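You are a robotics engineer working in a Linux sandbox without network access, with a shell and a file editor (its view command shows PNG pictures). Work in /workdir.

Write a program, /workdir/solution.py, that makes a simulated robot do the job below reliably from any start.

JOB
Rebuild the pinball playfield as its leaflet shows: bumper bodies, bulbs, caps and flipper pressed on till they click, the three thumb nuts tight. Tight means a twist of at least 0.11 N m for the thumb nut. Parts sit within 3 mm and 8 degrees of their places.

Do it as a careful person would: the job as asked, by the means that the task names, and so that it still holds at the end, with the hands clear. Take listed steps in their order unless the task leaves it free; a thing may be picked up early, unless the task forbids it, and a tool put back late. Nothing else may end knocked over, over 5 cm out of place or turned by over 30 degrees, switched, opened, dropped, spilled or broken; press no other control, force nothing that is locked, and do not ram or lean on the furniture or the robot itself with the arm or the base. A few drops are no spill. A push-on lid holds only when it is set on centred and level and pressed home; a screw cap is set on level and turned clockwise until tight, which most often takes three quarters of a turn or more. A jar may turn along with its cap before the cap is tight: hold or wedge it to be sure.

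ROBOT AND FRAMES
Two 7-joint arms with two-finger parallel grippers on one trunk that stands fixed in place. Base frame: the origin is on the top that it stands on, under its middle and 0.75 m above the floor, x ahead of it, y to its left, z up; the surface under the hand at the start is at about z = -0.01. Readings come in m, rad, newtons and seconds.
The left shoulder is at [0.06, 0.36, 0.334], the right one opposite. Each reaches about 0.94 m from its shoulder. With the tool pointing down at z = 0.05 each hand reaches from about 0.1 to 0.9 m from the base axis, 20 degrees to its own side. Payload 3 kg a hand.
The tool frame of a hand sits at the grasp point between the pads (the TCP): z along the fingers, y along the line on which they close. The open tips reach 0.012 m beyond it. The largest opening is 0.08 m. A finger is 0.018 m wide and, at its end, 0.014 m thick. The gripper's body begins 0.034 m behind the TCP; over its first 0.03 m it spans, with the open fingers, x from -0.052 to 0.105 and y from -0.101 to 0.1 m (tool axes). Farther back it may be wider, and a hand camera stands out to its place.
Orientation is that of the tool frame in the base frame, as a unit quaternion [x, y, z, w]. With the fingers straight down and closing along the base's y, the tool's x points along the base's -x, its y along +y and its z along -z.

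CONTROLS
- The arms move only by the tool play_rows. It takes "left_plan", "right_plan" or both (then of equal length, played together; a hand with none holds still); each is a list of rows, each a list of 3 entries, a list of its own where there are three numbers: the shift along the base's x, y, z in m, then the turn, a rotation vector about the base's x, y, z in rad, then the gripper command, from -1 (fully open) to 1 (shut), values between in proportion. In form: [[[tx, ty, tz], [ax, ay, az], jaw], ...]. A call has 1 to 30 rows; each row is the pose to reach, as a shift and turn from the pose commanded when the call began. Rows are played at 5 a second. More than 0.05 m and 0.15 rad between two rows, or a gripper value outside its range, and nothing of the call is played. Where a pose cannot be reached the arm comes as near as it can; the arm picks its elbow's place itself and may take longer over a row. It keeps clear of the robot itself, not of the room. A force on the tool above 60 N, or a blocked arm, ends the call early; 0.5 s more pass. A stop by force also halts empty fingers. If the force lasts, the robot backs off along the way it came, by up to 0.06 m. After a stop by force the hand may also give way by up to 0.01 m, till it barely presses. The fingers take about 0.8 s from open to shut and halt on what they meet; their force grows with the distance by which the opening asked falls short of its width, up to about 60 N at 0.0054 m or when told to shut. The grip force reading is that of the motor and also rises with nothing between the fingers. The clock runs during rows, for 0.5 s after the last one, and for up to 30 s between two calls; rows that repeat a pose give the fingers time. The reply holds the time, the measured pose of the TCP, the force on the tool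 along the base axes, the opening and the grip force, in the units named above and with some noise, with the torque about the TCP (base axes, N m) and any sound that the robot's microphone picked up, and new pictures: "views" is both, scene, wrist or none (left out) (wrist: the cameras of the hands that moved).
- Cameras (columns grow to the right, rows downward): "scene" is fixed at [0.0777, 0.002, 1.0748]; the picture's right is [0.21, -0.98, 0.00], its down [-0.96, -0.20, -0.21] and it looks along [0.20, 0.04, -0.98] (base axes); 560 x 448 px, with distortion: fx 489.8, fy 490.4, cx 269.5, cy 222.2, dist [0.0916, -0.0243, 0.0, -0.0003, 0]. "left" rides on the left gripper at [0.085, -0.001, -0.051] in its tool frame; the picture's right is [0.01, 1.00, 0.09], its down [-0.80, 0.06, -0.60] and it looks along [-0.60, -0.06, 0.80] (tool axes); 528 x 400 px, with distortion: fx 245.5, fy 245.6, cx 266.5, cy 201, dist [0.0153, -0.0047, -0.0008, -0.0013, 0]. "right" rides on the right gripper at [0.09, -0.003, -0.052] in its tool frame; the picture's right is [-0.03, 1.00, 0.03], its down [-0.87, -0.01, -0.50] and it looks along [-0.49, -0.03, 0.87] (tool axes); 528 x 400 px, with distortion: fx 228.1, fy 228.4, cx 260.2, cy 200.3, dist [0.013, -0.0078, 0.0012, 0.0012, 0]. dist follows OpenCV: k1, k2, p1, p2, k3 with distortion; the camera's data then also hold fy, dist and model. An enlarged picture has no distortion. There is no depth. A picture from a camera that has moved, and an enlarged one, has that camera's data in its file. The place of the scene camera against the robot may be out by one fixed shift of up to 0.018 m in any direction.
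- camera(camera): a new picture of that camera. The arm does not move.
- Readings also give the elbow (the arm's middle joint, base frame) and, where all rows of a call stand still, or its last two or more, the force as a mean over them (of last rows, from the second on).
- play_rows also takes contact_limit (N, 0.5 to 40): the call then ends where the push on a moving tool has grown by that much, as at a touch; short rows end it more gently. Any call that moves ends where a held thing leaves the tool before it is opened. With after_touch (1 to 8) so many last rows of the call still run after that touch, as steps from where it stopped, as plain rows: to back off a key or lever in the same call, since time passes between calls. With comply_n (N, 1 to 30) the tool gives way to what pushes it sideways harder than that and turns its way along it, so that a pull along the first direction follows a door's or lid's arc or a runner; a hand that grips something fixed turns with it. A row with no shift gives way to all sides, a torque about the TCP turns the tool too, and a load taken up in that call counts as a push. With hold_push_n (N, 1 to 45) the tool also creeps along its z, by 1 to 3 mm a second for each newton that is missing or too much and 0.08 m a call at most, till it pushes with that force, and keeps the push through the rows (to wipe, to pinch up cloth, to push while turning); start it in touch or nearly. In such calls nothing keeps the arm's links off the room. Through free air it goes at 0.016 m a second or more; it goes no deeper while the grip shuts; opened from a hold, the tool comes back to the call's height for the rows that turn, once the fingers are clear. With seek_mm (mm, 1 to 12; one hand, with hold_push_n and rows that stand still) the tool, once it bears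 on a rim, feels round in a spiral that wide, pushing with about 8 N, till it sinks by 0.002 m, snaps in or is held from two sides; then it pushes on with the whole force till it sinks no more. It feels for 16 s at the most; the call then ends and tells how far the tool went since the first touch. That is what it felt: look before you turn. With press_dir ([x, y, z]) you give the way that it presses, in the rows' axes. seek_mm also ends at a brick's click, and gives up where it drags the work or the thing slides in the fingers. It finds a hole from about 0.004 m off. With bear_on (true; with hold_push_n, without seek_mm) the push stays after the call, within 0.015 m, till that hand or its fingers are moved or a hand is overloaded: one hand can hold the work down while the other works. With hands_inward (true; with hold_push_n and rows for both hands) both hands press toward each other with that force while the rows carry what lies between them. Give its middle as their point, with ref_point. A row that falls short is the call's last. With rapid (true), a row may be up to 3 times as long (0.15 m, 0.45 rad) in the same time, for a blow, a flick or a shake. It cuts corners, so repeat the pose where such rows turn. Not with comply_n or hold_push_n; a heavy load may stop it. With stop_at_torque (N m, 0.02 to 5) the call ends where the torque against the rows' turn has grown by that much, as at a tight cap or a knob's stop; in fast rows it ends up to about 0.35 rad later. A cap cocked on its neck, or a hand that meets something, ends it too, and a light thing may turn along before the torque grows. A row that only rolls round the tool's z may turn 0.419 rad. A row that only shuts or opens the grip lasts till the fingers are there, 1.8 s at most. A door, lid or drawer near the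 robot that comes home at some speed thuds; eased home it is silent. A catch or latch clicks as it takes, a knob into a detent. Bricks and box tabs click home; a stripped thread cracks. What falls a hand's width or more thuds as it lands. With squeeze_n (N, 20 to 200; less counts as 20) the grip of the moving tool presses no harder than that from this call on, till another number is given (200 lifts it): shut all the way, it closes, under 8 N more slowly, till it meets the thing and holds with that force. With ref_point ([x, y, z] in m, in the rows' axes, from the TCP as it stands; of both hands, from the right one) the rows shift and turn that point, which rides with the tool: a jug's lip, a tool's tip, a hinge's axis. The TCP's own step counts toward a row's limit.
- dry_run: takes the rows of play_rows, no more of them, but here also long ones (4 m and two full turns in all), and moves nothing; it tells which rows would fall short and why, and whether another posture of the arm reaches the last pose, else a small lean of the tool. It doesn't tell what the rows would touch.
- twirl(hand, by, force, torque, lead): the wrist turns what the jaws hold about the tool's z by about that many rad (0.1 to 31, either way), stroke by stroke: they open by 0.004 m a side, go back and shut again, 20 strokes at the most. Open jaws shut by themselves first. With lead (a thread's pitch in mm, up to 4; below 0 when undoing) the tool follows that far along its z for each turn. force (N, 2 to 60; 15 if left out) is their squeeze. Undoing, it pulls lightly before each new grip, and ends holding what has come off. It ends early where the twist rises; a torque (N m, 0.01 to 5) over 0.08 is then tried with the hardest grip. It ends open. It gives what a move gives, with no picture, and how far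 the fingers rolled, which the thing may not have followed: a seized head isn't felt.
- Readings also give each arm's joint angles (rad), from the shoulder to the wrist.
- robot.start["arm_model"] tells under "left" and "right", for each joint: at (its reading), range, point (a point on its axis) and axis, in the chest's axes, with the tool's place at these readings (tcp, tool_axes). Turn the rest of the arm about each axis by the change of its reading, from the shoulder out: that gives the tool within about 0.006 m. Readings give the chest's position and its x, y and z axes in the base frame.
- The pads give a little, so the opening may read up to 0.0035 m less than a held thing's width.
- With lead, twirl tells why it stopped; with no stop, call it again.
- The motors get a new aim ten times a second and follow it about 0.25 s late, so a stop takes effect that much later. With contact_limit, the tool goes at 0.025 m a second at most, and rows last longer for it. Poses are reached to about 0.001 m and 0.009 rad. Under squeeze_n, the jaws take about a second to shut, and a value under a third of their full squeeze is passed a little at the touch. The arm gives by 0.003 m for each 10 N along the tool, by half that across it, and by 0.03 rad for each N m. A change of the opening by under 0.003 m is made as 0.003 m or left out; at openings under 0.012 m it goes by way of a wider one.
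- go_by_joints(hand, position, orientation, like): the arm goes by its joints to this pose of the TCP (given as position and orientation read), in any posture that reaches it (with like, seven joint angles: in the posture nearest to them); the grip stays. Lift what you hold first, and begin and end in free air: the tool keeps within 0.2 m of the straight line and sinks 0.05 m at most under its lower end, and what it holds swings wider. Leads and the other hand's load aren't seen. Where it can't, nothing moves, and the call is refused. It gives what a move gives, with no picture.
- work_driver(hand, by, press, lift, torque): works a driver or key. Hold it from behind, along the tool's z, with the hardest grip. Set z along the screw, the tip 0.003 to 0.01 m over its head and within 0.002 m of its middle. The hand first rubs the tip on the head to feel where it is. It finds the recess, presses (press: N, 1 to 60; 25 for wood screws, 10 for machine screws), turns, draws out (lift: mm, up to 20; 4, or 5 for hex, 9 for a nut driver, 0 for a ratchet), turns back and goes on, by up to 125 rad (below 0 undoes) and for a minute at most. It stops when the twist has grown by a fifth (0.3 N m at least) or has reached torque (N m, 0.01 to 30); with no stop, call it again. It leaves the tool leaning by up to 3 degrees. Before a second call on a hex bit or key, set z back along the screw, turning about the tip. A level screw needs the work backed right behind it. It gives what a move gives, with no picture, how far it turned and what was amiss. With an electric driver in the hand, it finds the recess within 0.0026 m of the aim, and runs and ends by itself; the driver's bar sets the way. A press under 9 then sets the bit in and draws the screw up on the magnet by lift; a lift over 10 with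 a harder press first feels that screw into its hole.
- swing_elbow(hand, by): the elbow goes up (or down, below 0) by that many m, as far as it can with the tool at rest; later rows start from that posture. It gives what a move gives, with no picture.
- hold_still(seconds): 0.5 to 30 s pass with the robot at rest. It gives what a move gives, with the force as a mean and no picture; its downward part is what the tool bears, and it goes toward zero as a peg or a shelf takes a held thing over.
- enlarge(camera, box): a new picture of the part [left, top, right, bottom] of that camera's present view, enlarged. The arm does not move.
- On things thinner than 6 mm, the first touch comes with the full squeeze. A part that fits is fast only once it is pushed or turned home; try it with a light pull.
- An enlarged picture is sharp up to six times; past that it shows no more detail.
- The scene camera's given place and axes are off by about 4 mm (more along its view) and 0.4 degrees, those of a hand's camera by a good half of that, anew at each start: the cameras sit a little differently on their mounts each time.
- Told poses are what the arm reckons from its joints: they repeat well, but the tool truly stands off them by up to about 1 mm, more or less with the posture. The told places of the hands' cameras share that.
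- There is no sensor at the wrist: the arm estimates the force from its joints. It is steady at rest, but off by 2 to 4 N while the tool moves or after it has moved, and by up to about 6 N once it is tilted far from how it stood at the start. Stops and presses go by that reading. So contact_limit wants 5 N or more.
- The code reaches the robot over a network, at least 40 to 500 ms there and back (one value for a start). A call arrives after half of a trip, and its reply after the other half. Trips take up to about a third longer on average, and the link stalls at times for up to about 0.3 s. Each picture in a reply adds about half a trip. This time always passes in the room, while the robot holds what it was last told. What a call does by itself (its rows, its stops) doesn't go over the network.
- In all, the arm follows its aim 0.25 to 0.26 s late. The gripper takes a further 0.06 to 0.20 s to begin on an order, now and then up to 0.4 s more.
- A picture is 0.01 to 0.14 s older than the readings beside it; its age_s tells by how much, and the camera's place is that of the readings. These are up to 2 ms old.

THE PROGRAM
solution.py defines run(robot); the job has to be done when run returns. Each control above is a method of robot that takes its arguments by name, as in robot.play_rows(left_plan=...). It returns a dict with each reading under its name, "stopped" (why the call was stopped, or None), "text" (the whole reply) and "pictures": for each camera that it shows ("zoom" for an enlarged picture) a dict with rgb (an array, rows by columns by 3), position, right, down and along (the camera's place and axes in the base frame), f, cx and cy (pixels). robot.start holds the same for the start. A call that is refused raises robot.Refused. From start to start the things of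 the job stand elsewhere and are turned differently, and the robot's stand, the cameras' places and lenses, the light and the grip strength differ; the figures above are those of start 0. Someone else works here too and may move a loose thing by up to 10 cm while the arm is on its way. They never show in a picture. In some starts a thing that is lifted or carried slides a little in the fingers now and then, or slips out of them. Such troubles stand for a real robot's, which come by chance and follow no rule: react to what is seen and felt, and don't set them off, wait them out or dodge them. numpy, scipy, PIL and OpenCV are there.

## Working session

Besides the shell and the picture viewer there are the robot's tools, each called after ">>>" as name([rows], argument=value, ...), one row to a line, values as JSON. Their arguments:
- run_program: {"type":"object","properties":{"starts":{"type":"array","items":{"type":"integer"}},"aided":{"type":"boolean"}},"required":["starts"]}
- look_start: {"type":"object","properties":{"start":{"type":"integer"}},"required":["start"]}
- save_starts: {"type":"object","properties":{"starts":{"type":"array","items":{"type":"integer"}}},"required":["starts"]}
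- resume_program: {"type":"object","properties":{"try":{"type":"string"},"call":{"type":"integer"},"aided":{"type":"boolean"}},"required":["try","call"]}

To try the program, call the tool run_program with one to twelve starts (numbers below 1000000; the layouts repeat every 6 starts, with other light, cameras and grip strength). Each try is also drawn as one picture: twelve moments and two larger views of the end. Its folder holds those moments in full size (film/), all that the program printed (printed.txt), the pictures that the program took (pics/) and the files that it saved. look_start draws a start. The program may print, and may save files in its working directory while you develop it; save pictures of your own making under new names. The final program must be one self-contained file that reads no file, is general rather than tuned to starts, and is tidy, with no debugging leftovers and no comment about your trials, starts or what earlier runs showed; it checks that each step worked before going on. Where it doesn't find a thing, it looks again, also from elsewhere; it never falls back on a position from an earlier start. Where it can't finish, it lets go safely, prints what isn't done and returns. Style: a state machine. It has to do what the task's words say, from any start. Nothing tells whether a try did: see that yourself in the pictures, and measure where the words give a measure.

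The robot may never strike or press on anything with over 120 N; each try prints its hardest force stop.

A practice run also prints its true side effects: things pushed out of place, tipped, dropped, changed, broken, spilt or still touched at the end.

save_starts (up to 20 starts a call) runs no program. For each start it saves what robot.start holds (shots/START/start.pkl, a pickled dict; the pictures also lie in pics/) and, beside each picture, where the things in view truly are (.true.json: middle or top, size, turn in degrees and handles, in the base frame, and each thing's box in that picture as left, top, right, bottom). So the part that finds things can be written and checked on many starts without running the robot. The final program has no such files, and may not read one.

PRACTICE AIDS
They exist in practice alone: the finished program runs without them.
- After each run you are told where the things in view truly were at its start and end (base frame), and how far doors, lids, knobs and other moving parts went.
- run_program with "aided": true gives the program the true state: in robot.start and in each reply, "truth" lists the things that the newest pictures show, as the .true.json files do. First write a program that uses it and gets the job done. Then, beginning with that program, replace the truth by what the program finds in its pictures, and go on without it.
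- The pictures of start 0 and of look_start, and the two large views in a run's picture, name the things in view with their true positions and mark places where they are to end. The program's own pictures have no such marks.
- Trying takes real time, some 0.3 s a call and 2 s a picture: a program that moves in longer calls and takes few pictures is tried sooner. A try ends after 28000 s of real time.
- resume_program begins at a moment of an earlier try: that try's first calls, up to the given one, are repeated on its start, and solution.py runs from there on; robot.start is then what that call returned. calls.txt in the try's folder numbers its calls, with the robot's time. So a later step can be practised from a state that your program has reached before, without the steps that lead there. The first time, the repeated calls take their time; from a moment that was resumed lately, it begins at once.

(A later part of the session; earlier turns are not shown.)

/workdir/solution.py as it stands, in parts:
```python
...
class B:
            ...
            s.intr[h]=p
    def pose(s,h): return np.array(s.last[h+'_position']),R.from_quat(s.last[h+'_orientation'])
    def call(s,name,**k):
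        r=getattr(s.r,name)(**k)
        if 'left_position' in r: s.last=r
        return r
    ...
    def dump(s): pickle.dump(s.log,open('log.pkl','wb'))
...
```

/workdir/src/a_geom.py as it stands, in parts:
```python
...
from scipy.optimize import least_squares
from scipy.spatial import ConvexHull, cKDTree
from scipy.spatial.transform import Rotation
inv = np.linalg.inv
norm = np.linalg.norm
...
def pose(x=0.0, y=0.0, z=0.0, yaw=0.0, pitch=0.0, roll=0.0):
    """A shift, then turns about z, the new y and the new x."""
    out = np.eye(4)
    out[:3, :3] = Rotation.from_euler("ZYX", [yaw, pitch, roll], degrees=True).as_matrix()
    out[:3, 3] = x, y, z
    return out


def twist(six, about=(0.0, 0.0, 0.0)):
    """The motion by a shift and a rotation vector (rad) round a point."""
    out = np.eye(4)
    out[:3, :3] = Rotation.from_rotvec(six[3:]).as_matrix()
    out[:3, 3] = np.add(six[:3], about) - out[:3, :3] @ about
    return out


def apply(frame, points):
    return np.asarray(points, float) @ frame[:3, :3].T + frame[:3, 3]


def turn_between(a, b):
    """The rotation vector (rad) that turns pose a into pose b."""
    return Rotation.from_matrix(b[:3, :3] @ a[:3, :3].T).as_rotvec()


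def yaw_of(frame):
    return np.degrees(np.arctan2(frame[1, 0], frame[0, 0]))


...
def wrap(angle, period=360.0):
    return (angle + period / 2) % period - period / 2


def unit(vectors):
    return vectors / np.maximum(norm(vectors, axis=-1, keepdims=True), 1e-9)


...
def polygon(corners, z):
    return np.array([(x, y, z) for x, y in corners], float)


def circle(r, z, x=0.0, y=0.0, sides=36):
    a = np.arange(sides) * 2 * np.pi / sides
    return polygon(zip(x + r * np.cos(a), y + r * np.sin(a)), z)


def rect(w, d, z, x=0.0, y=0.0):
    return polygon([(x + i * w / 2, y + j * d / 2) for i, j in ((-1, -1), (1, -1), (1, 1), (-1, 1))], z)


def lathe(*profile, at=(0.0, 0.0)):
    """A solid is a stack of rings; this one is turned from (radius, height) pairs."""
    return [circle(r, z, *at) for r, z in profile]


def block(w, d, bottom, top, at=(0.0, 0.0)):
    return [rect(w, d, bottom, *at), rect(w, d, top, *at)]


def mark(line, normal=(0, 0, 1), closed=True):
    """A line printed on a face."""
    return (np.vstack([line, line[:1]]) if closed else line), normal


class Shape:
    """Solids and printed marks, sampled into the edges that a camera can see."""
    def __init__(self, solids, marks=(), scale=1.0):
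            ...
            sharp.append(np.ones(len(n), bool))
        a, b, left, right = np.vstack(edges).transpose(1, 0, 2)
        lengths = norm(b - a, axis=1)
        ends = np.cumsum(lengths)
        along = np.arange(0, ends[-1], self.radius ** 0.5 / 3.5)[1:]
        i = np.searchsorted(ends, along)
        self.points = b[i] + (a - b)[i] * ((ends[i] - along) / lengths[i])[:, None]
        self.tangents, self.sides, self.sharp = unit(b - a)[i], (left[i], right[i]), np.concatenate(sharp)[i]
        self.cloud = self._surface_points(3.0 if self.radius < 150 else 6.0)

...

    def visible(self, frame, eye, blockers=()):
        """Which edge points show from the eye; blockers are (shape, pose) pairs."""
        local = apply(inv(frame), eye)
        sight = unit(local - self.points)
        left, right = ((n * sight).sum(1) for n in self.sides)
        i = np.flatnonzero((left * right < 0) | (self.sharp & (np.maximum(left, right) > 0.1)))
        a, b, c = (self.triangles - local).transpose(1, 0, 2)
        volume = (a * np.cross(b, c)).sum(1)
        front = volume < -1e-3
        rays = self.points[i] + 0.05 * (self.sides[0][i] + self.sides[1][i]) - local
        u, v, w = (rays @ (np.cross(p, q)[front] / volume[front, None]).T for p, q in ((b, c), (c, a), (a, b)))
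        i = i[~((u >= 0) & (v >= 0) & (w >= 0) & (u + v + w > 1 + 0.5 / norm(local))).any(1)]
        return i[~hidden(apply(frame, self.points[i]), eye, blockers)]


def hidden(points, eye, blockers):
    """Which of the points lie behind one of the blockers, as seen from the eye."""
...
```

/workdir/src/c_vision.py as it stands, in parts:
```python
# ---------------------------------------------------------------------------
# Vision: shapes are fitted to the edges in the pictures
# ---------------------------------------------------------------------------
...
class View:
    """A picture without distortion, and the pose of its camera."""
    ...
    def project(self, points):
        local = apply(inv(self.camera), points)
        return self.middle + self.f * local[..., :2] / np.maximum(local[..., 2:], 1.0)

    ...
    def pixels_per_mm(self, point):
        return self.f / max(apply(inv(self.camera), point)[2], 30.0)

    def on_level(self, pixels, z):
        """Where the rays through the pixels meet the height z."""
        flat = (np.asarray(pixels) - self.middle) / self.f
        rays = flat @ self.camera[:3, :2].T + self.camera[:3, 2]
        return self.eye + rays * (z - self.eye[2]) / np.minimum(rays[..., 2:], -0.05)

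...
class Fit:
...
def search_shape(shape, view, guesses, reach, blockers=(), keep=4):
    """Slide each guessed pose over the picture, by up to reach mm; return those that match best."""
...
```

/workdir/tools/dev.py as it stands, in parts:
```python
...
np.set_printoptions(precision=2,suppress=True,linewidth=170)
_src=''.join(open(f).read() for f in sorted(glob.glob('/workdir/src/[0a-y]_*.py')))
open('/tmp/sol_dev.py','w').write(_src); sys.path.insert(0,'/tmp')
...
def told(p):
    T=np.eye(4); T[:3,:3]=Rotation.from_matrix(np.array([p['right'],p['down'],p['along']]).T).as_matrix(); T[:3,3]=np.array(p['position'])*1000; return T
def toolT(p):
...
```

View /tmp/a.png

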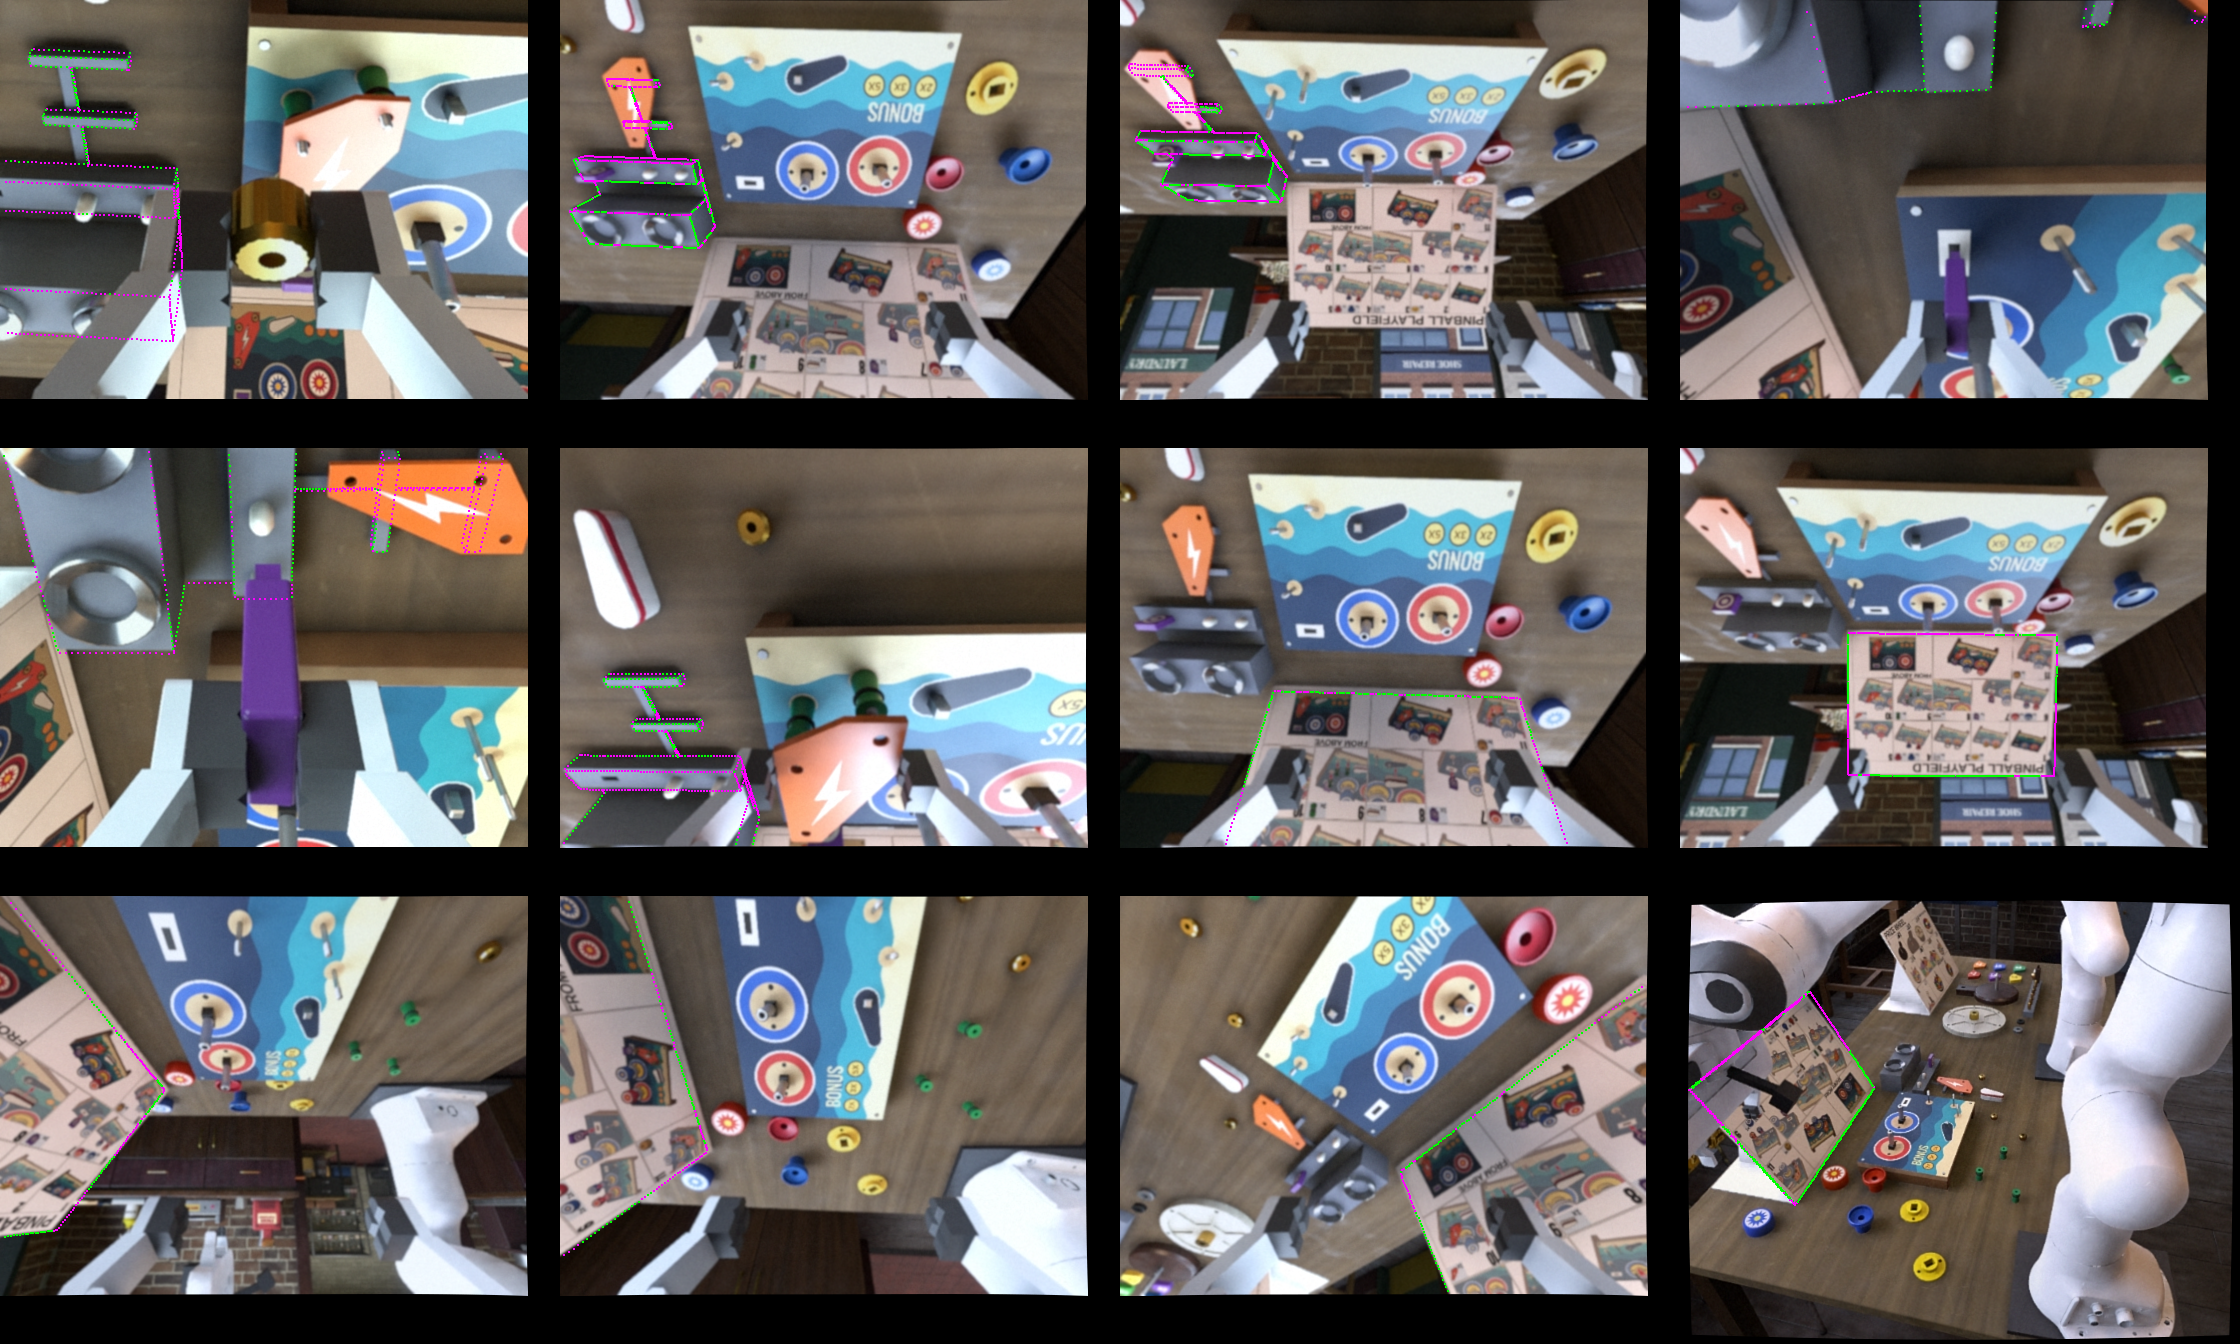

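```bash
cd /workdir; python3 - <<'E'
s=open('src/a_geom.py').read()
i=s.index("        self.cloud = self._surface_points"); j=s.index("    def visible")
s=s[:i]+"\n"+s[j:]
s=s.replace("from scipy.spatial import ConvexHull, cKDTree","from scipy.spatial import ConvexHull")
open('src/a_geom.py','w').write(s)
E
cat > src/0_head.py <<'E'
"""Rebuild the pinball playfield in the order of its leaflet.

The hand cameras find the playfield, are calibrated on its print, and then find the parts by fitting their
shapes to the edges in the pictures. A state machine takes each part through plan, approach, grip, carry,
align, insert, press or tighten, release and verify. Lengths are in millimetres and angles in degrees,
unless a name or comment says otherwise.
"""
E
cat > src/b_kit.py <<'E'
# ---------------------------------------------------------------------------
# The kit at its nominal size; the true size is measured at each start.
# Playfield frame: from the middle of its top, x to the right, y toward the bumpers.
# ---------------------------------------------------------------------------

BOARD_HEIGHT = 40
BUMPERS = {"red": (-75, 42), "blue": (17, 52)}
STUDS = ((107, 12), (107, -52), (70, -72))
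SLOT, SHAFT, FLIPPER_YAW = (95, 70), (26, -56), 200


def bat(grow, z, at=(0, 0)):
    """The flipper's outline round its pivot."""
    a = np.arccos(5.5 / 46)
    ends = ((46, 5.5 + grow, np.linspace(-a, a, 9)), (0, 11 + grow, np.linspace(a, 2 * np.pi - a, 15)))
    line = polygon([(x + r * np.cos(t), r * np.sin(t)) for x, r, arc in ends for t in arc], z)
    return apply(pose(*at, yaw=FLIPPER_YAW), line)


def wave(level, height, length, crest, spans):
    lines = [np.arange(*span, 2.0) for span in spans]
    return [mark(np.c_[x, level + height * np.cos(2 * np.pi * (x - crest) / length), 0 * x], closed=False)
            for x in lines]


def playfield():
    solids = [block(270, 200, -12, 0), block(8.1, 8.1, 0, 11.8, SHAFT) + [rect(5.7, 5.7, 13, *SHAFT)]]
    lines = [rect(36.4, 18.5, 0, *SLOT), rect(16.8, 6.55, 0, *SLOT), bat(2.25, 0, SHAFT), bat(4, 0, SHAFT)]
    for x, y in BUMPERS.values():
        solids += [block(16.9, 12.3, 0, 11.3, (x, y)), lathe((6, 11.3), (6, 47), (5, 48), at=(x, y))]
        lines += [circle(r, 0, x + 0.1, y - 0.15, 72) for r in (41.2, 37.9, 26.15)]
        lines += [circle(3, 0, x - 21.5, y), circle(3, 0, x + 21.5, y), circle(3.2, 48, x, y)]
    for at in STUDS:
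        solids.append(lathe((2.3, 0), (2.3, 26), (2.7, 27.5), (2.7, 35), (1.9, 36), at=at))
        lines.append(circle(9.15, 0, *at))
    lines += [circle(r, 0, x, -52) for x in (-111.85, -83.9, -55.95) for r in (11.5, 10.15)]
    waves = (wave(0.05, 5.95, 89.92, 22.5, [(-134, -84), (-60, 99)])
             + wave(-31.93, 4.98, 67.46, 23.62, [(-50, 134)])
             + wave(-71.79, 3.97, 53.98, -51.24, [(-134, -30), (20, 60), (80, 134)]))
    return solids, [mark(line) for line in lines] + waves


TRAY = [block(170, 60, 0, 56, (0, 75)), block(170, 32, 0, 18), block(170, 40, 0, 6, (0, 30)),
        block(60, 8, 0, 10, (-30, -66)), block(60, 8, 0, 10, (-30, -116)), block(8, 100, 0, 4, (-22, -64))]
TRAY_SLOTS = {"ring": ((-45, 75, 59), (45, 75, 59)), "bulb": ((-70, 0, 18.5), (-25, 0, 18.5)),
              "target": ((45, 0, 18.5),)}
LEAFLET = [[rect(444, 3, z, 0, 0.5 * z) for z in np.linspace(0, 272, 69)]]


@dataclass
class Grip:
    at: tuple           # the point between the finger tips
    width: float
    across: tuple       # the directions along which the fingers may close


@dataclass
class Kind:
    solids: list
    grips: list
    period: int         # the turn after which the part fits its seat again
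    entry: float        # how far above its seat the part first meets what guides it
    clicks: bool = False
    marks: list = field(default_factory=list)


ROUND = 15
ANY_WAY = tuple(range(0, 180, ROUND))
UNDER, FRONT = (0, 0, -1), (0, -1, 0)
SHIELD = ((-28, -53), (-2.7, -53), (29, -34), (29, 53), (10, 53), (-28, -20.1))
SHIELD_AT = (88, -30)
BOLT = ((15.9, 33.1), (-7.5, -6.3), (0.8, -4), (-2.4, -31), (12.3, 4.5), (4.1, 2.2))

KINDS = {
    "skirt": Kind(
        [lathe((28.85, 0), (28.85, 4)), lathe((14.8, 4), (14.8, 14))],
        [Grip((0, 0, 6), 30, ANY_WAY)], 180, 48,
        marks=[mark(rect(17.9, 13.5, 14)), mark(rect(17.9, 13.5, 0), UNDER)]
        + [mark(circle(3.3, z, x), (0, 0, up)) for x in (-21.5, 21.5) for z, up in ((4, 1), (0, -1))]),
    "ring": Kind(
        [lathe((16.5, 0), (26.4, 0), (27.9, 1.5), (27.9, 7.6), (26.6, 9), (16.5, 4.2), (16.5, 0.1))]
        + [lathe((1, -51.6), (2.3, -49.3), (2.3, 0), at=(x, 0)) for x in (-21.5, 21.5)],
        [Grip((0, 0, 0.5), 56, ANY_WAY)], 180, 31),
    "body": Kind(
        [lathe((14.65, 0), (14.65, 21.7)),
         lathe((14.65, 21.7), (23.4, 27.4), (23.4, 36), (22.4, 37), (20.9, 37), (20.9, 29.4), (6.26, 27.4))],
        [Grip((0, 0, 26.5), 47, ANY_WAY)], ROUND, 34, clicks=True,
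        marks=[mark(circle(6.26, 27.4)), mark(circle(6.3, 0), UNDER)]),
    "bulb": Kind(
        [lathe((2.9, -7), (2.9, 0)), lathe((5.9, 0), (5.9, 11.6), (4.5, 15.1), (2.8, 16.9), (0.5, 18))],
        [Grip((0, 0, 7), 12, ANY_WAY)], ROUND, 7, clicks=True),
    "cap": Kind(
        [lathe((21, 20), (25, 0), (27.9, 0), (27.9, 17.9), (25.4, 23))],
        [Grip((0, 0, 7), 56, ANY_WAY)], ROUND, 6, clicks=True,
        marks=[mark(circle(22.15, 23)), mark(circle(6, 23))]),
    "target": Kind(
        [block(28, 9.7, 0, 31.5), block(16.6, 6.1, -11.3, 0)],
        [Grip((0, 0, 23), 10, (90,)), Grip((0, 0, 23), 28, (0,))], 360, 11.5,
        marks=[mark(apply(pose(0, -4.85, 15.3, roll=90), circle(r, 0)), FRONT) for r in (12.07, 8.54, 4.6)]),
    "flipper": Kind(
        [[bat(grow, z) for grow, z in ((0, 0), (0, 11), (0.5, 11.1), (0.5, 17), (0, 17.1), (0, 21), (-1, 22))]],
        [Grip((-19, -6.9, 8), 63.5, (20,)), Grip((-2, -0.7, 8), 23, (110,))], 360, 13, clicks=True,
        marks=[mark(rect(8.6, 8.6, 0), UNDER)]),
    "post": Kind(
        [lathe((7.9, 0), (5.8, 15), (8.1, 15.5), (8.1, 18.5), (6.5, 19), (7.9, 26))],
        [Grip((0, 0, 13), 16, ANY_WAY)], ROUND, 36,
        marks=[mark(circle(2.8, 26)), mark(circle(3.5, 0), UNDER)]),
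    "shield": Kind(
        [[polygon(SHIELD, 0), polygon(SHIELD, 4)]],
        [Grip((0.5, -27, 0.6), 57, (0,)), Grip((3.7, -20.8, 0.6), 57, (152.5,))], 360, 10,
        marks=[mark(polygon(BOLT, 4))] + [mark(circle(3.16, z, *np.subtract(at, SHIELD_AT)), (0, 0, up))
                                          for at in STUDS for z, up in ((4, 1), (0, -1))]),
    "nut": Kind(
        [lathe((7.3, 0), (8.7, 1.4), (8.7, 11), (6.85, 13))],
        [Grip((0, 0, 3), 18, ANY_WAY)], ROUND, 7,
        marks=[mark(circle(2.65, 13)), mark(circle(2.65, 0), UNDER)]),
}


@dataclass
class Step:
    name: str
    colour: str
    seat: tuple         # where the part belongs on the playfield

    def __str__(self):
        return f"{self.colour} {self.name} at {self.seat[:2]}"


LEAFLET_STEPS = (
    [Step("skirt", "yellow", (*at, 0)) for at in BUMPERS.values()]
    + [Step("ring", "chrome", (*at, 25)) for at in BUMPERS.values()]
    + [Step("body", colour, (*at, 14)) for colour, at in BUMPERS.items()]
    + [Step("bulb", "white", (*at, 48)) for at in BUMPERS.values()]
    + [Step("cap", colour, (*at, 48)) for colour, at in BUMPERS.items()]
    + [Step("target", "purple", (*SLOT, 0)), Step("flipper", "white", (*SHAFT, 1))]
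    + [Step("post", "green", (*at, 0)) for at in STUDS]
    + [Step("shield", "orange", (*SHIELD_AT, 26))]
    + [Step("nut", "brass", (*at, 30)) for at in STUDS])


E
cat >> src/c_vision.py <<'E'
# middle hue, hue tolerance, least saturation
HUES = {"yellow": (52, 22, 0.35), "red": (355, 24, 0.55), "blue": (218, 25, 0.45), "purple": (275, 30, 0.3),
        "green": (140, 40, 0.35), "orange": (20, 18, 0.45), "brass": (40, 25, 0.5)}


def colour_mask(rgb, colour):
    hue, saturation, value = cv2.split(cv2.cvtColor(rgb.astype(np.float32) / 255, cv2.COLOR_RGB2HSV))
    if colour in HUES:
        middle, tolerance, least = HUES[colour]
        return (abs(wrap(hue - middle)) < tolerance) & (saturation > least) & (value > 0.08)
    return (saturation < 0.3) & (value > (0.6 if colour == "white" else 0.1))


def colour_share(view, shape, frame, colour):
    """How much of a shape's silhouette has this colour."""
    inside = np.zeros(view.rgb.shape[:2], np.uint8)
    cv2.fillConvexPoly(inside, cv2.convexHull(view.project(apply(frame, shape.corners)).astype(np.int32)), 1)
    return (colour_mask(view.rgb, colour) & (inside > 0)).sum() / max(inside.sum(), 1)


def colour_blobs(view, colour, radius):
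    """The pixels at which this colour stands out from the table in a patch of about this radius."""
    rgb = cv2.GaussianBlur(view.rgb, (0, 0), 1.0)
    table = cv2.resize(cv2.medianBlur(np.ascontiguousarray(rgb[::4, ::4]), 41), tuple(view.size))
    mask = colour_mask(rgb, colour) & (norm(rgb.astype(np.float32) - table, axis=2) > 28)
    mask = mask.astype(np.float32)
    score = cv2.GaussianBlur(mask, (0, 0), 0.6 * radius) - cv2.GaussianBlur(mask, (0, 0), 1.8 * radius)
    blobs = []
    while len(blobs) < 40:
        _, best, _, where = cv2.minMaxLoc(score)
        if best < 0.08:
            break
        blobs.append(where)
        cv2.circle(score, where, int(1.7 * radius), 0.0, -1)
    return blobs


E
cat > src/d_arm.py <<'E'
# ---------------------------------------------------------------------------
# An arm with its gripper and camera
# ---------------------------------------------------------------------------

DOWN = pose(pitch=180)
TIP = 12                # from the TCP to the finger tips
FINGER = Shape([[rect(17.6, 14.5, z, 0, 7.25) for z in (-4, 11.5)],
                [rect(26, 10, -40, 0, 32.5), rect(17.6, 6.5, -4, 0, 11.25)]])


class Trouble(Exception):
    """A step did not work."""


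class Slipped(Trouble):
    """The part is no longer between the fingers."""


def box_points(x, y, z, spacing):
    axes = [np.linspace(*span, int(np.ceil((span[1] - span[0]) / spacing)) + 1) for span in (x, y, z)]
    grid = np.stack(np.meshgrid(*axes, indexing="ij"), -1)
    shell = np.ones(grid.shape[:3], bool)
    shell[1:-1, 1:-1, :-1] = False
    return grid[shell]


def camera_pose(picture):
    out = pose(*(1000 * np.asarray(picture["position"])))
    axes = np.array([picture["right"], picture["down"], picture["along"]]).T
    out[:3, :3] = Rotation.from_matrix(axes).as_matrix()
    return out


def line(start, goal, stride=45.0):
    """The poses of a straight move, close enough together to be played as rows."""
    six = np.r_[goal[:3, 3] - start[:3, 3], turn_between(start, goal)]
    n = int(max(norm(six[:3]) / stride, norm(six[3:]) / 0.13)) + 1
    return [twist(six * (i + 1) / n, start[:3, 3]) @ start for i in range(n)]


class Arm:
    def __init__(self, robot, name):
        self.robot, self.name = robot, name
        self.side = 1 if name == "left" else -1
        start = robot.start
        joint = np.asarray(start["arm_model"][name]["point"][0])
        self.shoulder = 1000 * (start["chest position"] + joint @ np.asarray(start["chest axes"]))
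        self.clicks = 0
        self._read(start)
        self.jaw = 1 - self.width / 40
        self.lens = start["pictures"].get(name) or robot.camera(camera=name)["pictures"][name]
        self.mount = inv(self.tool) @ camera_pose(self.lens)
        self.correction = np.eye(4)
        x, y, z = self.mount[:3, 3]
        self.finger_points = np.vstack([box_points((-9, 9), (0, 14.5), (-4, TIP), 3),
                                        box_points((-11, 11), (8, 23), (-17, -10), 4),
                                        box_points((-13, 13), (15, 34), (-34, -23), 4)])
        self.body_points = np.vstack([box_points((-22, 22), (-101, 101), (-48, -34), 5),
                                      box_points((-32, 32), (-103, 103), (-105, -48), 7),
                                      box_points((-52, -30), (-25, 25), (-85, -42), 5),
                                      box_points((x - 18, x + 21), (y - 18, y + 18), (z - 30, z + 10), 5),
                                      box_points((30, x - 18), (-10, 10), (-95, -58), 7),
                                      box_points((-50, 50), (-50, 50), (-260, -105), 14)])

    # Readings and calls

    def _read(self, reply):
        self.reply = reply
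        self.tool = pose(*(1000 * np.asarray(reply[f"{self.name}_position"])))
        self.tool[:3, :3] = Rotation.from_quat(reply[f"{self.name}_orientation"]).as_matrix()
        self.force = np.asarray(reply[f"{self.name}_force"])
        self.width = 1000 * reply[f"{self.name}_grip_width"]
        self.joints = np.asarray(reply[f"{self.name}_joint angles"])
        self.stopped = reply["stopped"]
        self.clicks += any(sound in str(reply.get("heard")) for sound in ("snap", "click"))

    def call(self, control, **arguments):
        try:
            self._read(getattr(self.robot, control)(**arguments))
        except self.robot.Refused as refusal:
            raise Trouble(f"{control} was refused: {refusal}") from refusal

    def _rows(self, start, path):
        rows, last = [], np.zeros(3)
        for frame in path:
            turn = turn_between(start, frame)
            last = min((turn, turn - 2 * np.pi * unit(turn)), key=lambda way: norm(way - last))
            rows.append([((frame[:3, 3] - start[:3, 3]) / 1000).tolist(), last.tolist(), float(self.jaw)])
        return {f"{self.name}_plan": rows}

    def play(self, path, **options):
        """Follow the poses; tells whether the hand got to the end without a stop."""
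        start = self.tool
        for i in range(0, len(path), 30):
            self.call("play_rows", **self._rows(start, path[i:i + 30]), **options)
            if self.stopped:
                return False
            start = path[min(i + 29, len(path) - 1)]
        return True

    def move(self, goal, stride=45.0, **options):
        return self.play(line(self.tool, goal, stride), **options)

    def rise(self, height, stride=45.0):
        return self.move(pose(z=height) @ self.tool, stride)

    def stay(self, rows, **options):
        return self.play([self.tool] * rows, **options)

    def set_opening(self, width):
        """The fingers go to this opening during the next rows."""
        self.jaw = float(np.clip(1 - width / 40, -1, 1))

    def can_follow(self, path):
        try:
            return "every row is in reach" in self.robot.dry_run(**self._rows(self.tool, path))["text"]
        except self.robot.Refused:
            return False

    # Camera

    def look(self, point, half):
        """An enlarged view that shows half mm to each side of a point."""
        local = apply(inv(self.tool @ self.mount), point)
        size, f = np.array(self.lens["rgb"].shape[1::-1]), self.lens["f"] / max(local[2], 20.0)
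        reach = size * np.clip(f * half / size[1], 1 / 12, 1 / 2)
        middle = np.clip((self.lens["cx"], self.lens["cy"]) + f * local[:2], reach, size - reach)
        box = [int(round(edge)) for edge in (*(middle - reach), *(middle + reach))]
        picture = self.robot.enlarge(camera=self.name, box=box)["pictures"]["zoom"]
        return View(picture, camera_pose(picture) @ self.correction)

    def aimed(self, point, distance, roll, tilt):
        """The tool pose that has a point in the clear part of the picture; roll is from mid-range."""
        sight = self.mount[:3, :3] @ unit(np.array([0.0, -0.3, 1.0]))
        tool = pose(*point)
        for _ in range(3):
            turned = pose(*point, yaw=self.easy_yaw(tool) + self.side * roll) @ DOWN @ pose(pitch=tilt)
            tool = turned @ pose(*(-distance * sight - self.mount[:3, 3]))
        return tool

    def fingers(self):
        return [(FINGER, self.tool @ pose(yaw=yaw) @ pose(y=self.width / 2)) for yaw in (0, 180)]

    # Reach

    def bearing(self, tool):
        x, y = tool[:2, 3] - self.shoulder[:2]
        return np.degrees(np.arctan2(y, x))

    def easy_yaw(self, tool):
        """The yaw that leaves the last joint in the middle of its range at this place."""
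        return self.bearing(tool) - 45 * self.side

    def to_polar(self, tool):
        """Distance and bearing from the shoulder, height, roll from mid-range, and the tool's lean."""
        lean = unit(np.cross((0, 0, -1), tool[:3, 2])) * np.arccos(np.clip(-tool[2, 2], -1, 1))
        upright = twist(np.r_[0, 0, 0, -lean]) @ tool @ DOWN
        return np.r_[norm(tool[:2, 3] - self.shoulder[:2]), self.bearing(tool), tool[2, 3],
                     wrap(yaw_of(upright) - self.easy_yaw(tool)), lean]

    def from_polar(self, polar):
        distance, bearing, z, roll = polar[:4]
        place = pose(*apply(pose(*self.shoulder[:2], yaw=bearing), (distance, 0, z)))
        return place @ twist(np.r_[0, 0, 0, polar[4:]]) @ pose(yaw=self.easy_yaw(place) + roll) @ DOWN

    def arc(self, start, goal, n):
        """Poses that swing round the shoulder and keep the last joint within its range."""
        return [self.from_polar(p) for p in np.linspace(self.to_polar(start), self.to_polar(goal), n + 1)[1:]]

    def strain(self, tool):
        """A cost that grows toward the limits of the arm's reach and is infinite beyond them."""
        axis = tool[:3, 2]
        out = np.r_[tool[:2, 3] - 207 * axis[:2] - self.shoulder[:2], 0]
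        wrist = tool[:3, 3] - 207 * axis - 88 * unit(out - axis * (out @ axis))
        span, roll = norm(wrist - self.shoulder), abs(self.to_polar(tool)[3])
        if not 222 < span < 705 or roll > 155:
            return np.inf
        return max(0, 280 - span) / 15 + max(0, span - 630) / 20 + max(0, roll - 125) / 12 + roll / 400


E
cat > src/e_scene.py <<'E'
# ---------------------------------------------------------------------------
# What is known of the table
# ---------------------------------------------------------------------------

@dataclass(eq=False)
class Thing:
    name: str
    shape: Shape
    pose: np.ndarray
    colour: str = ""
    loose: bool = False

    @property
    def centre(self):
        return apply(self.pose, self.shape.centre)


class Terrain:
    """Height maps of the things, each grown sideways by a margin: the hand has to stay above them."""

    MARGINS = {1: 8.0, 3: 3.0, 6: 1.0, 12: 0.0}     # margin: what it costs to have no more than that
    CORNER, CELLS = np.array([-100, -750]), (1500, 1100)

    def __init__(self, table, things, arms):
        heights = np.full(self.CELLS, table, np.float32)
        faces = np.vstack([apply(thing.pose, thing.shape.triangles) for thing in things])
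        faces = faces[np.cross(faces[:, 1] - faces[:, 0], faces[:, 2] - faces[:, 0])[:, 2] > 0.01]
        tops, corners = faces[..., 2].max(1), np.round(faces[..., :2] - self.CORNER).astype(np.int32)
        for i in np.argsort(tops):
            cv2.fillConvexPoly(heights, corners[i], float(tops[i]))
        for centre, radius in [((0, 0), 55)] + [(arm.shoulder[:2], 75) for arm in arms]:
            cv2.circle(heights, tuple(int(c) for c in centre - self.CORNER), radius, 400.0, -1)
        self.maps, last = {}, 0
        for margin in self.MARGINS:
            disc = cv2.getStructuringElement(cv2.MORPH_ELLIPSE, (2 * (margin - last) + 1,) * 2)
            heights = self.maps[margin] = cv2.dilate(heights, disc)
            last = margin

    def depth(self, points, margin):
        """How far the deepest of the points lies under the terrain."""
        cols, rows = np.round(points[:, :2] - self.CORNER).astype(int).T
        ground = self.maps[margin][rows.clip(0, self.CELLS[0] - 1), cols.clip(0, self.CELLS[1] - 1)]
        return (ground - points[:, 2]).max()

    def hand_depth(self, arm, tool, opening, margin):
        finger = arm.finger_points + (0, opening / 2, 0)
        return max(self.depth(apply(tool, np.r_[finger, finger * (1, -1, 1)]), margin),
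                   self.depth(apply(tool, arm.body_points), margin) + 1 + margin / 2)

    def tightness(self, arm, tool, opening):
        """A cost that grows as the hand has less room and is infinite where it has none."""
        for margin in sorted(self.MARGINS, reverse=True):
            if self.hand_depth(arm, tool, opening, margin) <= 0:
                return self.MARGINS[margin]
        return np.inf


class Scene:
    def __init__(self, board, scale, arms):
        self.scale, self.arms = scale, arms
        self.board = Thing("playfield", Shape(*playfield(), scale), board)
        self.table = board[2, 3] - BOARD_HEIGHT * scale
        self.cruise = board[2, 3] + 71 * scale + 20         # over the finished bumpers
        self.shapes = {name: Shape(kind.solids, kind.marks, scale) for name, kind in KINDS.items()}
        self.things = [self.board]
        self._terrain = None, None

    def on_board(self, at, board=None):
        """The pose of a nominal place in the playfield's frame."""
        return (self.board.pose if board is None else board) @ pose(*(self.scale * np.array(at, float)))

    def named(self, name):
        return [thing for thing in self.things if thing.name == name]

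    def spares(self, step):
        return [thing for thing in self.named(step.name) if thing.loose and thing.colour == step.colour]

    def missing(self):
        """The (name, colour) of each sort of part of which too few are known."""
        wanted = [(step.name, step.colour) for step in LEAFLET_STEPS]
        known = [(thing.name, thing.colour) for thing in self.things]
        return [sort for sort in dict.fromkeys(wanted) if known.count(sort) < wanted.count(sort)]

    def blockers(self, but=None):
        return [(thing.shape, thing.pose) for thing in self.things if thing is not but]

    def terrain(self, but=None):
        things = [thing for thing in self.things if thing is not but]
        key = b"".join(thing.pose.tobytes() for thing in things)
        if key != self._terrain[0]:
            self._terrain = key, Terrain(self.table, things, self.arms)
        return self._terrain[1]

    def above(self, tool, load=None):
        """The tool pose raised till the hand and its load (points in its frame) can travel."""
        lowest = apply(tool, [(0, 0, TIP)] if load is None else np.r_[load, [(0, 0, TIP)]])[:, 2].min()
        return pose(z=max(0.0, self.cruise - lowest)) @ tool

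    def route(self, arm, goal, part=None, load=None):
        """Straight up, then round the shoulder and over whatever is tall, to a goal in free air."""
        start, terrain = self.above(arm.tool, load), self.terrain(part)
        change = abs(arm.to_polar(goal) - arm.to_polar(start))
        knots = [start] + arm.arc(start, goal, int(max(len(line(start, goal)), change[3] / 7, change[1] / 4.5)) + 1)
        lifts = np.array([max(0.0, terrain.hand_depth(arm, knot, 80, 12) + 5) for knot in knots])
        apart = abs(np.subtract.outer(np.arange(len(knots)), np.arange(len(knots))))
        lifts = (lifts.clip(0, 200) - 25 * (apart - 1).clip(0)).max(1)
        knots = [arm.tool] + [pose(z=lift) @ knot for lift, knot in zip(lifts, knots)] + [goal]
        return [frame for a, b in zip(knots, knots[1:]) for frame in line(a, b, 48.0)]


E
cat > src/f_plan.py <<'E'
# ---------------------------------------------------------------------------
# Choosing a part, a hand and a grip
# ---------------------------------------------------------------------------

@dataclass
class Plan:
    cost: float
    arm: Arm
    part: Thing
    hold: np.ndarray            # the tool's pose in the part's frame
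    width: float
    opening: float
    goal: np.ndarray = None     # the pose that the part is brought to
    mounts: bool = True         # False: it is only set down, for a better grip

    @property
    def load(self):
        return apply(inv(self.hold), self.part.shape.corners)


class Planner:
    def __init__(self, scene, step, active):
        self.scene, self.step, self.kind, self.active = scene, step, KINDS[step.name], active
        self._costs = {}

    def pose_cost(self, arm, tool, opening, part):
        key = arm.name, id(part), round(opening), (tool.round(2) + 0.0).tobytes()
        if key not in self._costs:
            cost = arm.strain(tool)
            self._costs[key] = cost + self.scene.terrain(part).tightness(arm, tool, opening) if cost < np.inf else cost
        return self._costs[key]

    def holds(self, pitches):
        """Each way to hold the part: the tool's pose in its frame, the width, and a cost."""
        for rank, grip in enumerate(self.kind.grips):
            x, y, z = self.scene.scale * np.array(grip.at)
            for across, half, pitch in itertools.product(grip.across, (-90, 90), pitches):
                pad = 8 * np.cos(np.radians(pitch)) + 9 * abs(np.sin(np.radians(pitch)))
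                hold = pose(x, y, z + pad, across + half) @ DOWN @ pose(pitch=pitch) @ pose(z=8 - TIP)
                off_axis = abs(wrap(across, 180)) / 90 if self.kind.period == 180 else 0
                yield hold, self.scene.scale * grip.width, abs(pitch) / 5 + 2 * rank + off_axis

    def picks(self, part, frame, pitches):
        for arm, (hold, width, cost) in itertools.product(self.scene.arms, list(self.holds(pitches))):
            tool = frame @ hold
            room, opening = min((self.pose_cost(arm, tool, opening, part) + extra, opening)
                                for opening, extra in ((min(width + 13, 80), 0), (width + 6, 1.5)))
            if room < np.inf:
                eye = apply(pose(z=25) @ tool, arm.mount[:3, 3])
                unseen = hidden(apply(frame, part.shape.corners[::5]), eye, self.scene.blockers(part)[:3]).mean()
                swing = abs(arm.to_polar(tool)[3] - arm.to_polar(arm.tool)[3]) / 300 + 0.5 * (arm is not self.active)
                yield Plan(cost + room + 3 * unseen + swing, arm, part, hold, width, opening)

    def with_goal(self, plan, frame, goal, mounts):
        arm, tool = plan.arm, goal @ plan.hold
        cost = plan.cost + self.pose_cost(arm, tool, plan.width + 6, plan.part)
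        if cost < np.inf:
            cost += abs(arm.to_polar(tool)[3] - arm.to_polar(frame @ plan.hold)[3]) / 200
        return Plan(cost, arm, plan.part, plan.hold, plan.width, plan.opening, goal, mounts)

    def mountings(self, part, frame):
        seat = self.scene.on_board(self.step.seat)
        goals = [seat @ pose(yaw=yaw) for yaw in range(0, 360, self.kind.period)]
        picks = sorted(self.picks(part, frame, (0,)), key=lambda plan: plan.cost)
        plans = []
        for pick in picks:
            options = [self.with_goal(pick, frame, goal, True) for goal in goals]
            for plan in options:
                outward = unit(seat[:3, 3] - self.scene.board.pose[:3, 3]) @ -(plan.goal @ plan.hold)[:3, 0]
                plan.cost += 0.5 * max(0.0, outward) * (self.step.seat[:2] in STUDS)
            plans += sorted(options, key=lambda plan: plan.cost)[:2]
        return [plan for plan in plans if plan.cost < np.inf]

    def free_poses(self, part):
        """Clear places on the table from which the part can be mounted."""
        scene, terrain = self.scene, self.scene.terrain(part)
        ground = np.vstack([circle(r, scene.table + 1) for r in np.arange(4, part.shape.radius + 22, 6)])
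        spots = []
        for x, y in itertools.product(range(-330, 331, 30), range(-270, 151, 30)):
            spot = scene.on_board((x, y, -BOARD_HEIGHT))
            spans = sorted(norm(spot[:2, 3] - arm.shoulder[:2]) for arm in scene.arms)
            if spot[0, 3] > 170 and terrain.depth(ground + (*spot[:2, 3], 0), 12) < 0:
                spots.append((max(0, 360 - spans[0]) + max(0, spans[1] - 650) + 0.1 * np.hypot(x, y), spot))
        chosen = []
        for _, spot in sorted(spots, key=lambda s: s[0]):
            if len(chosen) < 3 and all(norm(spot[:3, 3] - other[:3, 3]) > 100 for other in chosen):
                chosen.append(spot)
        for spot in chosen:
            for yaw in (0,) if self.kind.period == ROUND else range(0, self.kind.period, 30):
                frame = spot @ pose(yaw=yaw) @ pose(*-part.shape.centre[:2])
                cost = min((plan.cost for plan in self.mountings(part, frame)), default=np.inf)
                for turn in range(0, 360, max(self.kind.period, 45)) if cost < np.inf else ():
                    yield frame @ pose(yaw=turn), cost

    def set_downs(self, part):
        goals = list(self.free_poses(part))
        for pick in self.picks(part, part.pose, (0, -20, 20, -40)) if goals else ():
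            options = [self.with_goal(pick, part.pose, goal, False) for goal, _ in goals]
            for plan, (_, later) in zip(options, goals):
                plan.cost += later / 2
            best = min(options, key=lambda plan: plan.cost)
            if best.cost < np.inf:
                yield best

    def plans(self):
        """The plans worth a dry run, best first."""
        parts = self.scene.spares(self.step)
        direct = sorted((p for part in parts for p in self.mountings(part, part.pose)), key=lambda p: p.cost)
        yield from self.varied([plan for plan in direct if plan.cost < 12])
        yield from self.varied(sorted((p for part in parts for p in self.set_downs(part)), key=lambda p: p.cost))
        yield from self.varied([plan for plan in direct if plan.cost >= 12])

    @staticmethod
    def varied(plans):
        """Skip plans that differ little from one that was tried before."""
        tried = []
        for plan in plans:
            ends = plan.part.pose @ plan.hold, plan.goal @ plan.hold
            if not any(plan.arm is arm and plan.part is part
                       and all(norm(turn_between(a, b)) < 0.3 for a, b in zip(ends, others))
                       for arm, part, others in tried):
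                tried.append((plan.arm, plan.part, ends))
                yield plan

    def in_reach(self, plan):
        arm, above = plan.arm, self.scene.above
        pick, place = plan.part.pose @ plan.hold, plan.goal @ plan.hold
        lifted = above(pick, plan.load)
        return arm.can_follow([above(arm.tool)] + arm.arc(above(arm.tool), above(pick), 6) + [pick, lifted]
                              + arm.arc(lifted, above(place, plan.load), 6) + [place])


E
cat > src/g_job.py <<'E'
# ---------------------------------------------------------------------------
# The state machine: each state is a method that returns the next state
# ---------------------------------------------------------------------------

ON_TABLE = (5, 5, 0.7, 0.5, 0.5, 8)         # spreads for fit_shape
NEAR_ZONES = ((-240, 170), (-250, -20), (-150, -190), (80, -190), (270, -110), (260, 70))
FAR_ZONES = ((0, 0), (0, 140), (-400, 150), (-400, -60), (-300, -220), (0, -260), (230, -260), (430, -120),
             (430, 100))
TRIES = 6


class Job:
    def __init__(self, robot):
        self.arms = self.left, self.right = Arm(robot, "left"), Arm(robot, "right")
        self.arm = None             # the arm at work; the other one is parked
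        self.scene = None
        self.steps = list(LEAFLET_STEPS)
        self.tries = 0
        self.plan = None
        self.in_hand = None         # the held part's pose in the tool frame
        self.goal = None            # where the held part is to go, as seen from close by

    @property
    def step(self):
        return self.steps[0]

    @property
    def kind(self):
        return KINDS[self.step.name]

    def run(self):
        state = self.find_playfield
        while state:
            try:
                state = state()
            except Trouble as trouble:
                print(f"{state.__name__}: {trouble}")
                self.tries += 1
                state = self.report if state == self.finish else self.recover if self.tries < TRIES else self.finish

    # Moving about

    def travel(self, goal):
        arm = self.arm
        if self.scene is None:
            path = [frame for a, b in itertools.pairwise([arm.tool] + arm.arc(arm.tool, goal, 8)) for frame in line(a, b)]
        elif self.in_hand is None:
            path = self.scene.route(arm, goal)
        else:
            path = self.scene.route(arm, goal, self.plan.part, apply(self.in_hand, self.plan.part.shape.corners))
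        arm.play(path)
        self.check_grip()
        if norm(arm.tool[:3, 3] - goal[:3, 3]) > 15 or norm(turn_between(arm.tool, goal)) > 0.1:
            raise Trouble(f"the {arm.name} hand did not arrive ({arm.stopped})")

    def park(self):
        arm = self.arm
        self.travel(arm.from_polar((420, 25 * arm.side, 360, 20 * arm.side, 0, 0, 0)))
        if abs(arm.joints[2]) > 0.6:
            natural = (-np.radians(25 * arm.side), -0.3, 0, 2.4, 0, 1.0, np.radians(-25 * arm.side))
            arm.call("go_by_joints", hand=arm.name, position=(arm.tool[:3, 3] / 1000).tolist(), like=list(natural),
                     orientation=Rotation.from_matrix(arm.tool[:3, :3]).as_quat().tolist())

    def use(self, arm):
        if self.arm not in (None, arm):
            self.park()
        self.arm = arm

    def view_from_above(self, point, distance, again=0):
        """Bring a camera over a point; with again, from another side. Tells whether it could."""
        options = []
        for arm, roll, tilt in itertools.product(self.arms, range(-135, 136, 45), (12, -15)):
            tool = arm.aimed(point, distance, roll, tilt)
            if tool[2, 3] > self.scene.cruise + TIP:
                swing = abs(arm.side * roll - arm.to_polar(arm.tool)[3])
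                cost = arm.strain(tool) + 3 * self.scene.terrain().tightness(arm, pose(z=-15) @ tool, 80)
                options.append((cost + abs(swing - 90 * again) / 100 + 2 * (arm is not self.arm) + (tilt < 0), arm, tool))
        for cost, arm, tool in sorted(options, key=lambda option: option[0])[:6]:
            if cost < np.inf:
                self.use(arm)
                if arm.can_follow(arm.arc(self.scene.above(arm.tool), tool, 6)):
                    arm.set_opening(80)
                    self.travel(tool)
                    return True
        return False

    # Finding things

    def best_fit(self, shape, view, guesses, reach, spread, but=None):
        blockers = self.arm.fingers() + (self.scene.blockers(but) if self.scene else [])
        fits = [fit_shape(shape, [view], frame, spread, max(1.5, shape.radius / 20), blockers)
                for frame in search_shape(shape, view, guesses, reach, blockers)]
        return max(fits, key=lambda fit: fit.support, default=Fit(guesses[0], 0.0))

    def find_playfield(self):
        for self.arm in self.arms:
            self.arm.move(pose(min(0, 470 - self.arm.tool[0, 3]), 0, max(0, 380 - self.arm.tool[2, 3])) @ self.arm.tool)
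        self.arm = self.left
        shape = Shape(*playfield())
        for arm, x, y in ((self.right, 400, 20), (self.right, 400, -160), (self.left, 400, 180), (self.left, 500, 0)):
            self.use(arm)
            self.travel(arm.aimed((x, y, 30), 400, 75, 5))
            view = arm.look((x, y, 30), 230)
            guesses = [pose(x, y, z, yaw) for z in (5, 30, 55) for yaw in range(0, 360, 5)]
            fit = self.best_fit(shape, view, guesses, 140, (10, 10, 30, 0.5, 0.5, 5))
            if fit.support > 0.6:
                self.scene = Scene(fit.pose, 1.0, self.arms)
                return self.measure_playfield
        raise Trouble("the playfield is not in sight")

    def measure_playfield(self):
        """One picture can't tell size from distance: a second one from elsewhere does."""
        arm, board = self.arm, self.scene.board
        eye = apply(arm.tool, arm.mount[:3, 3])
        self.travel(arm.aimed(board.pose[:3, 3], 340, 75, -20))
        view = arm.look(board.pose[:3, 3], 150)
        options = []
        for scale in np.arange(0.85, 1.16, 0.03):
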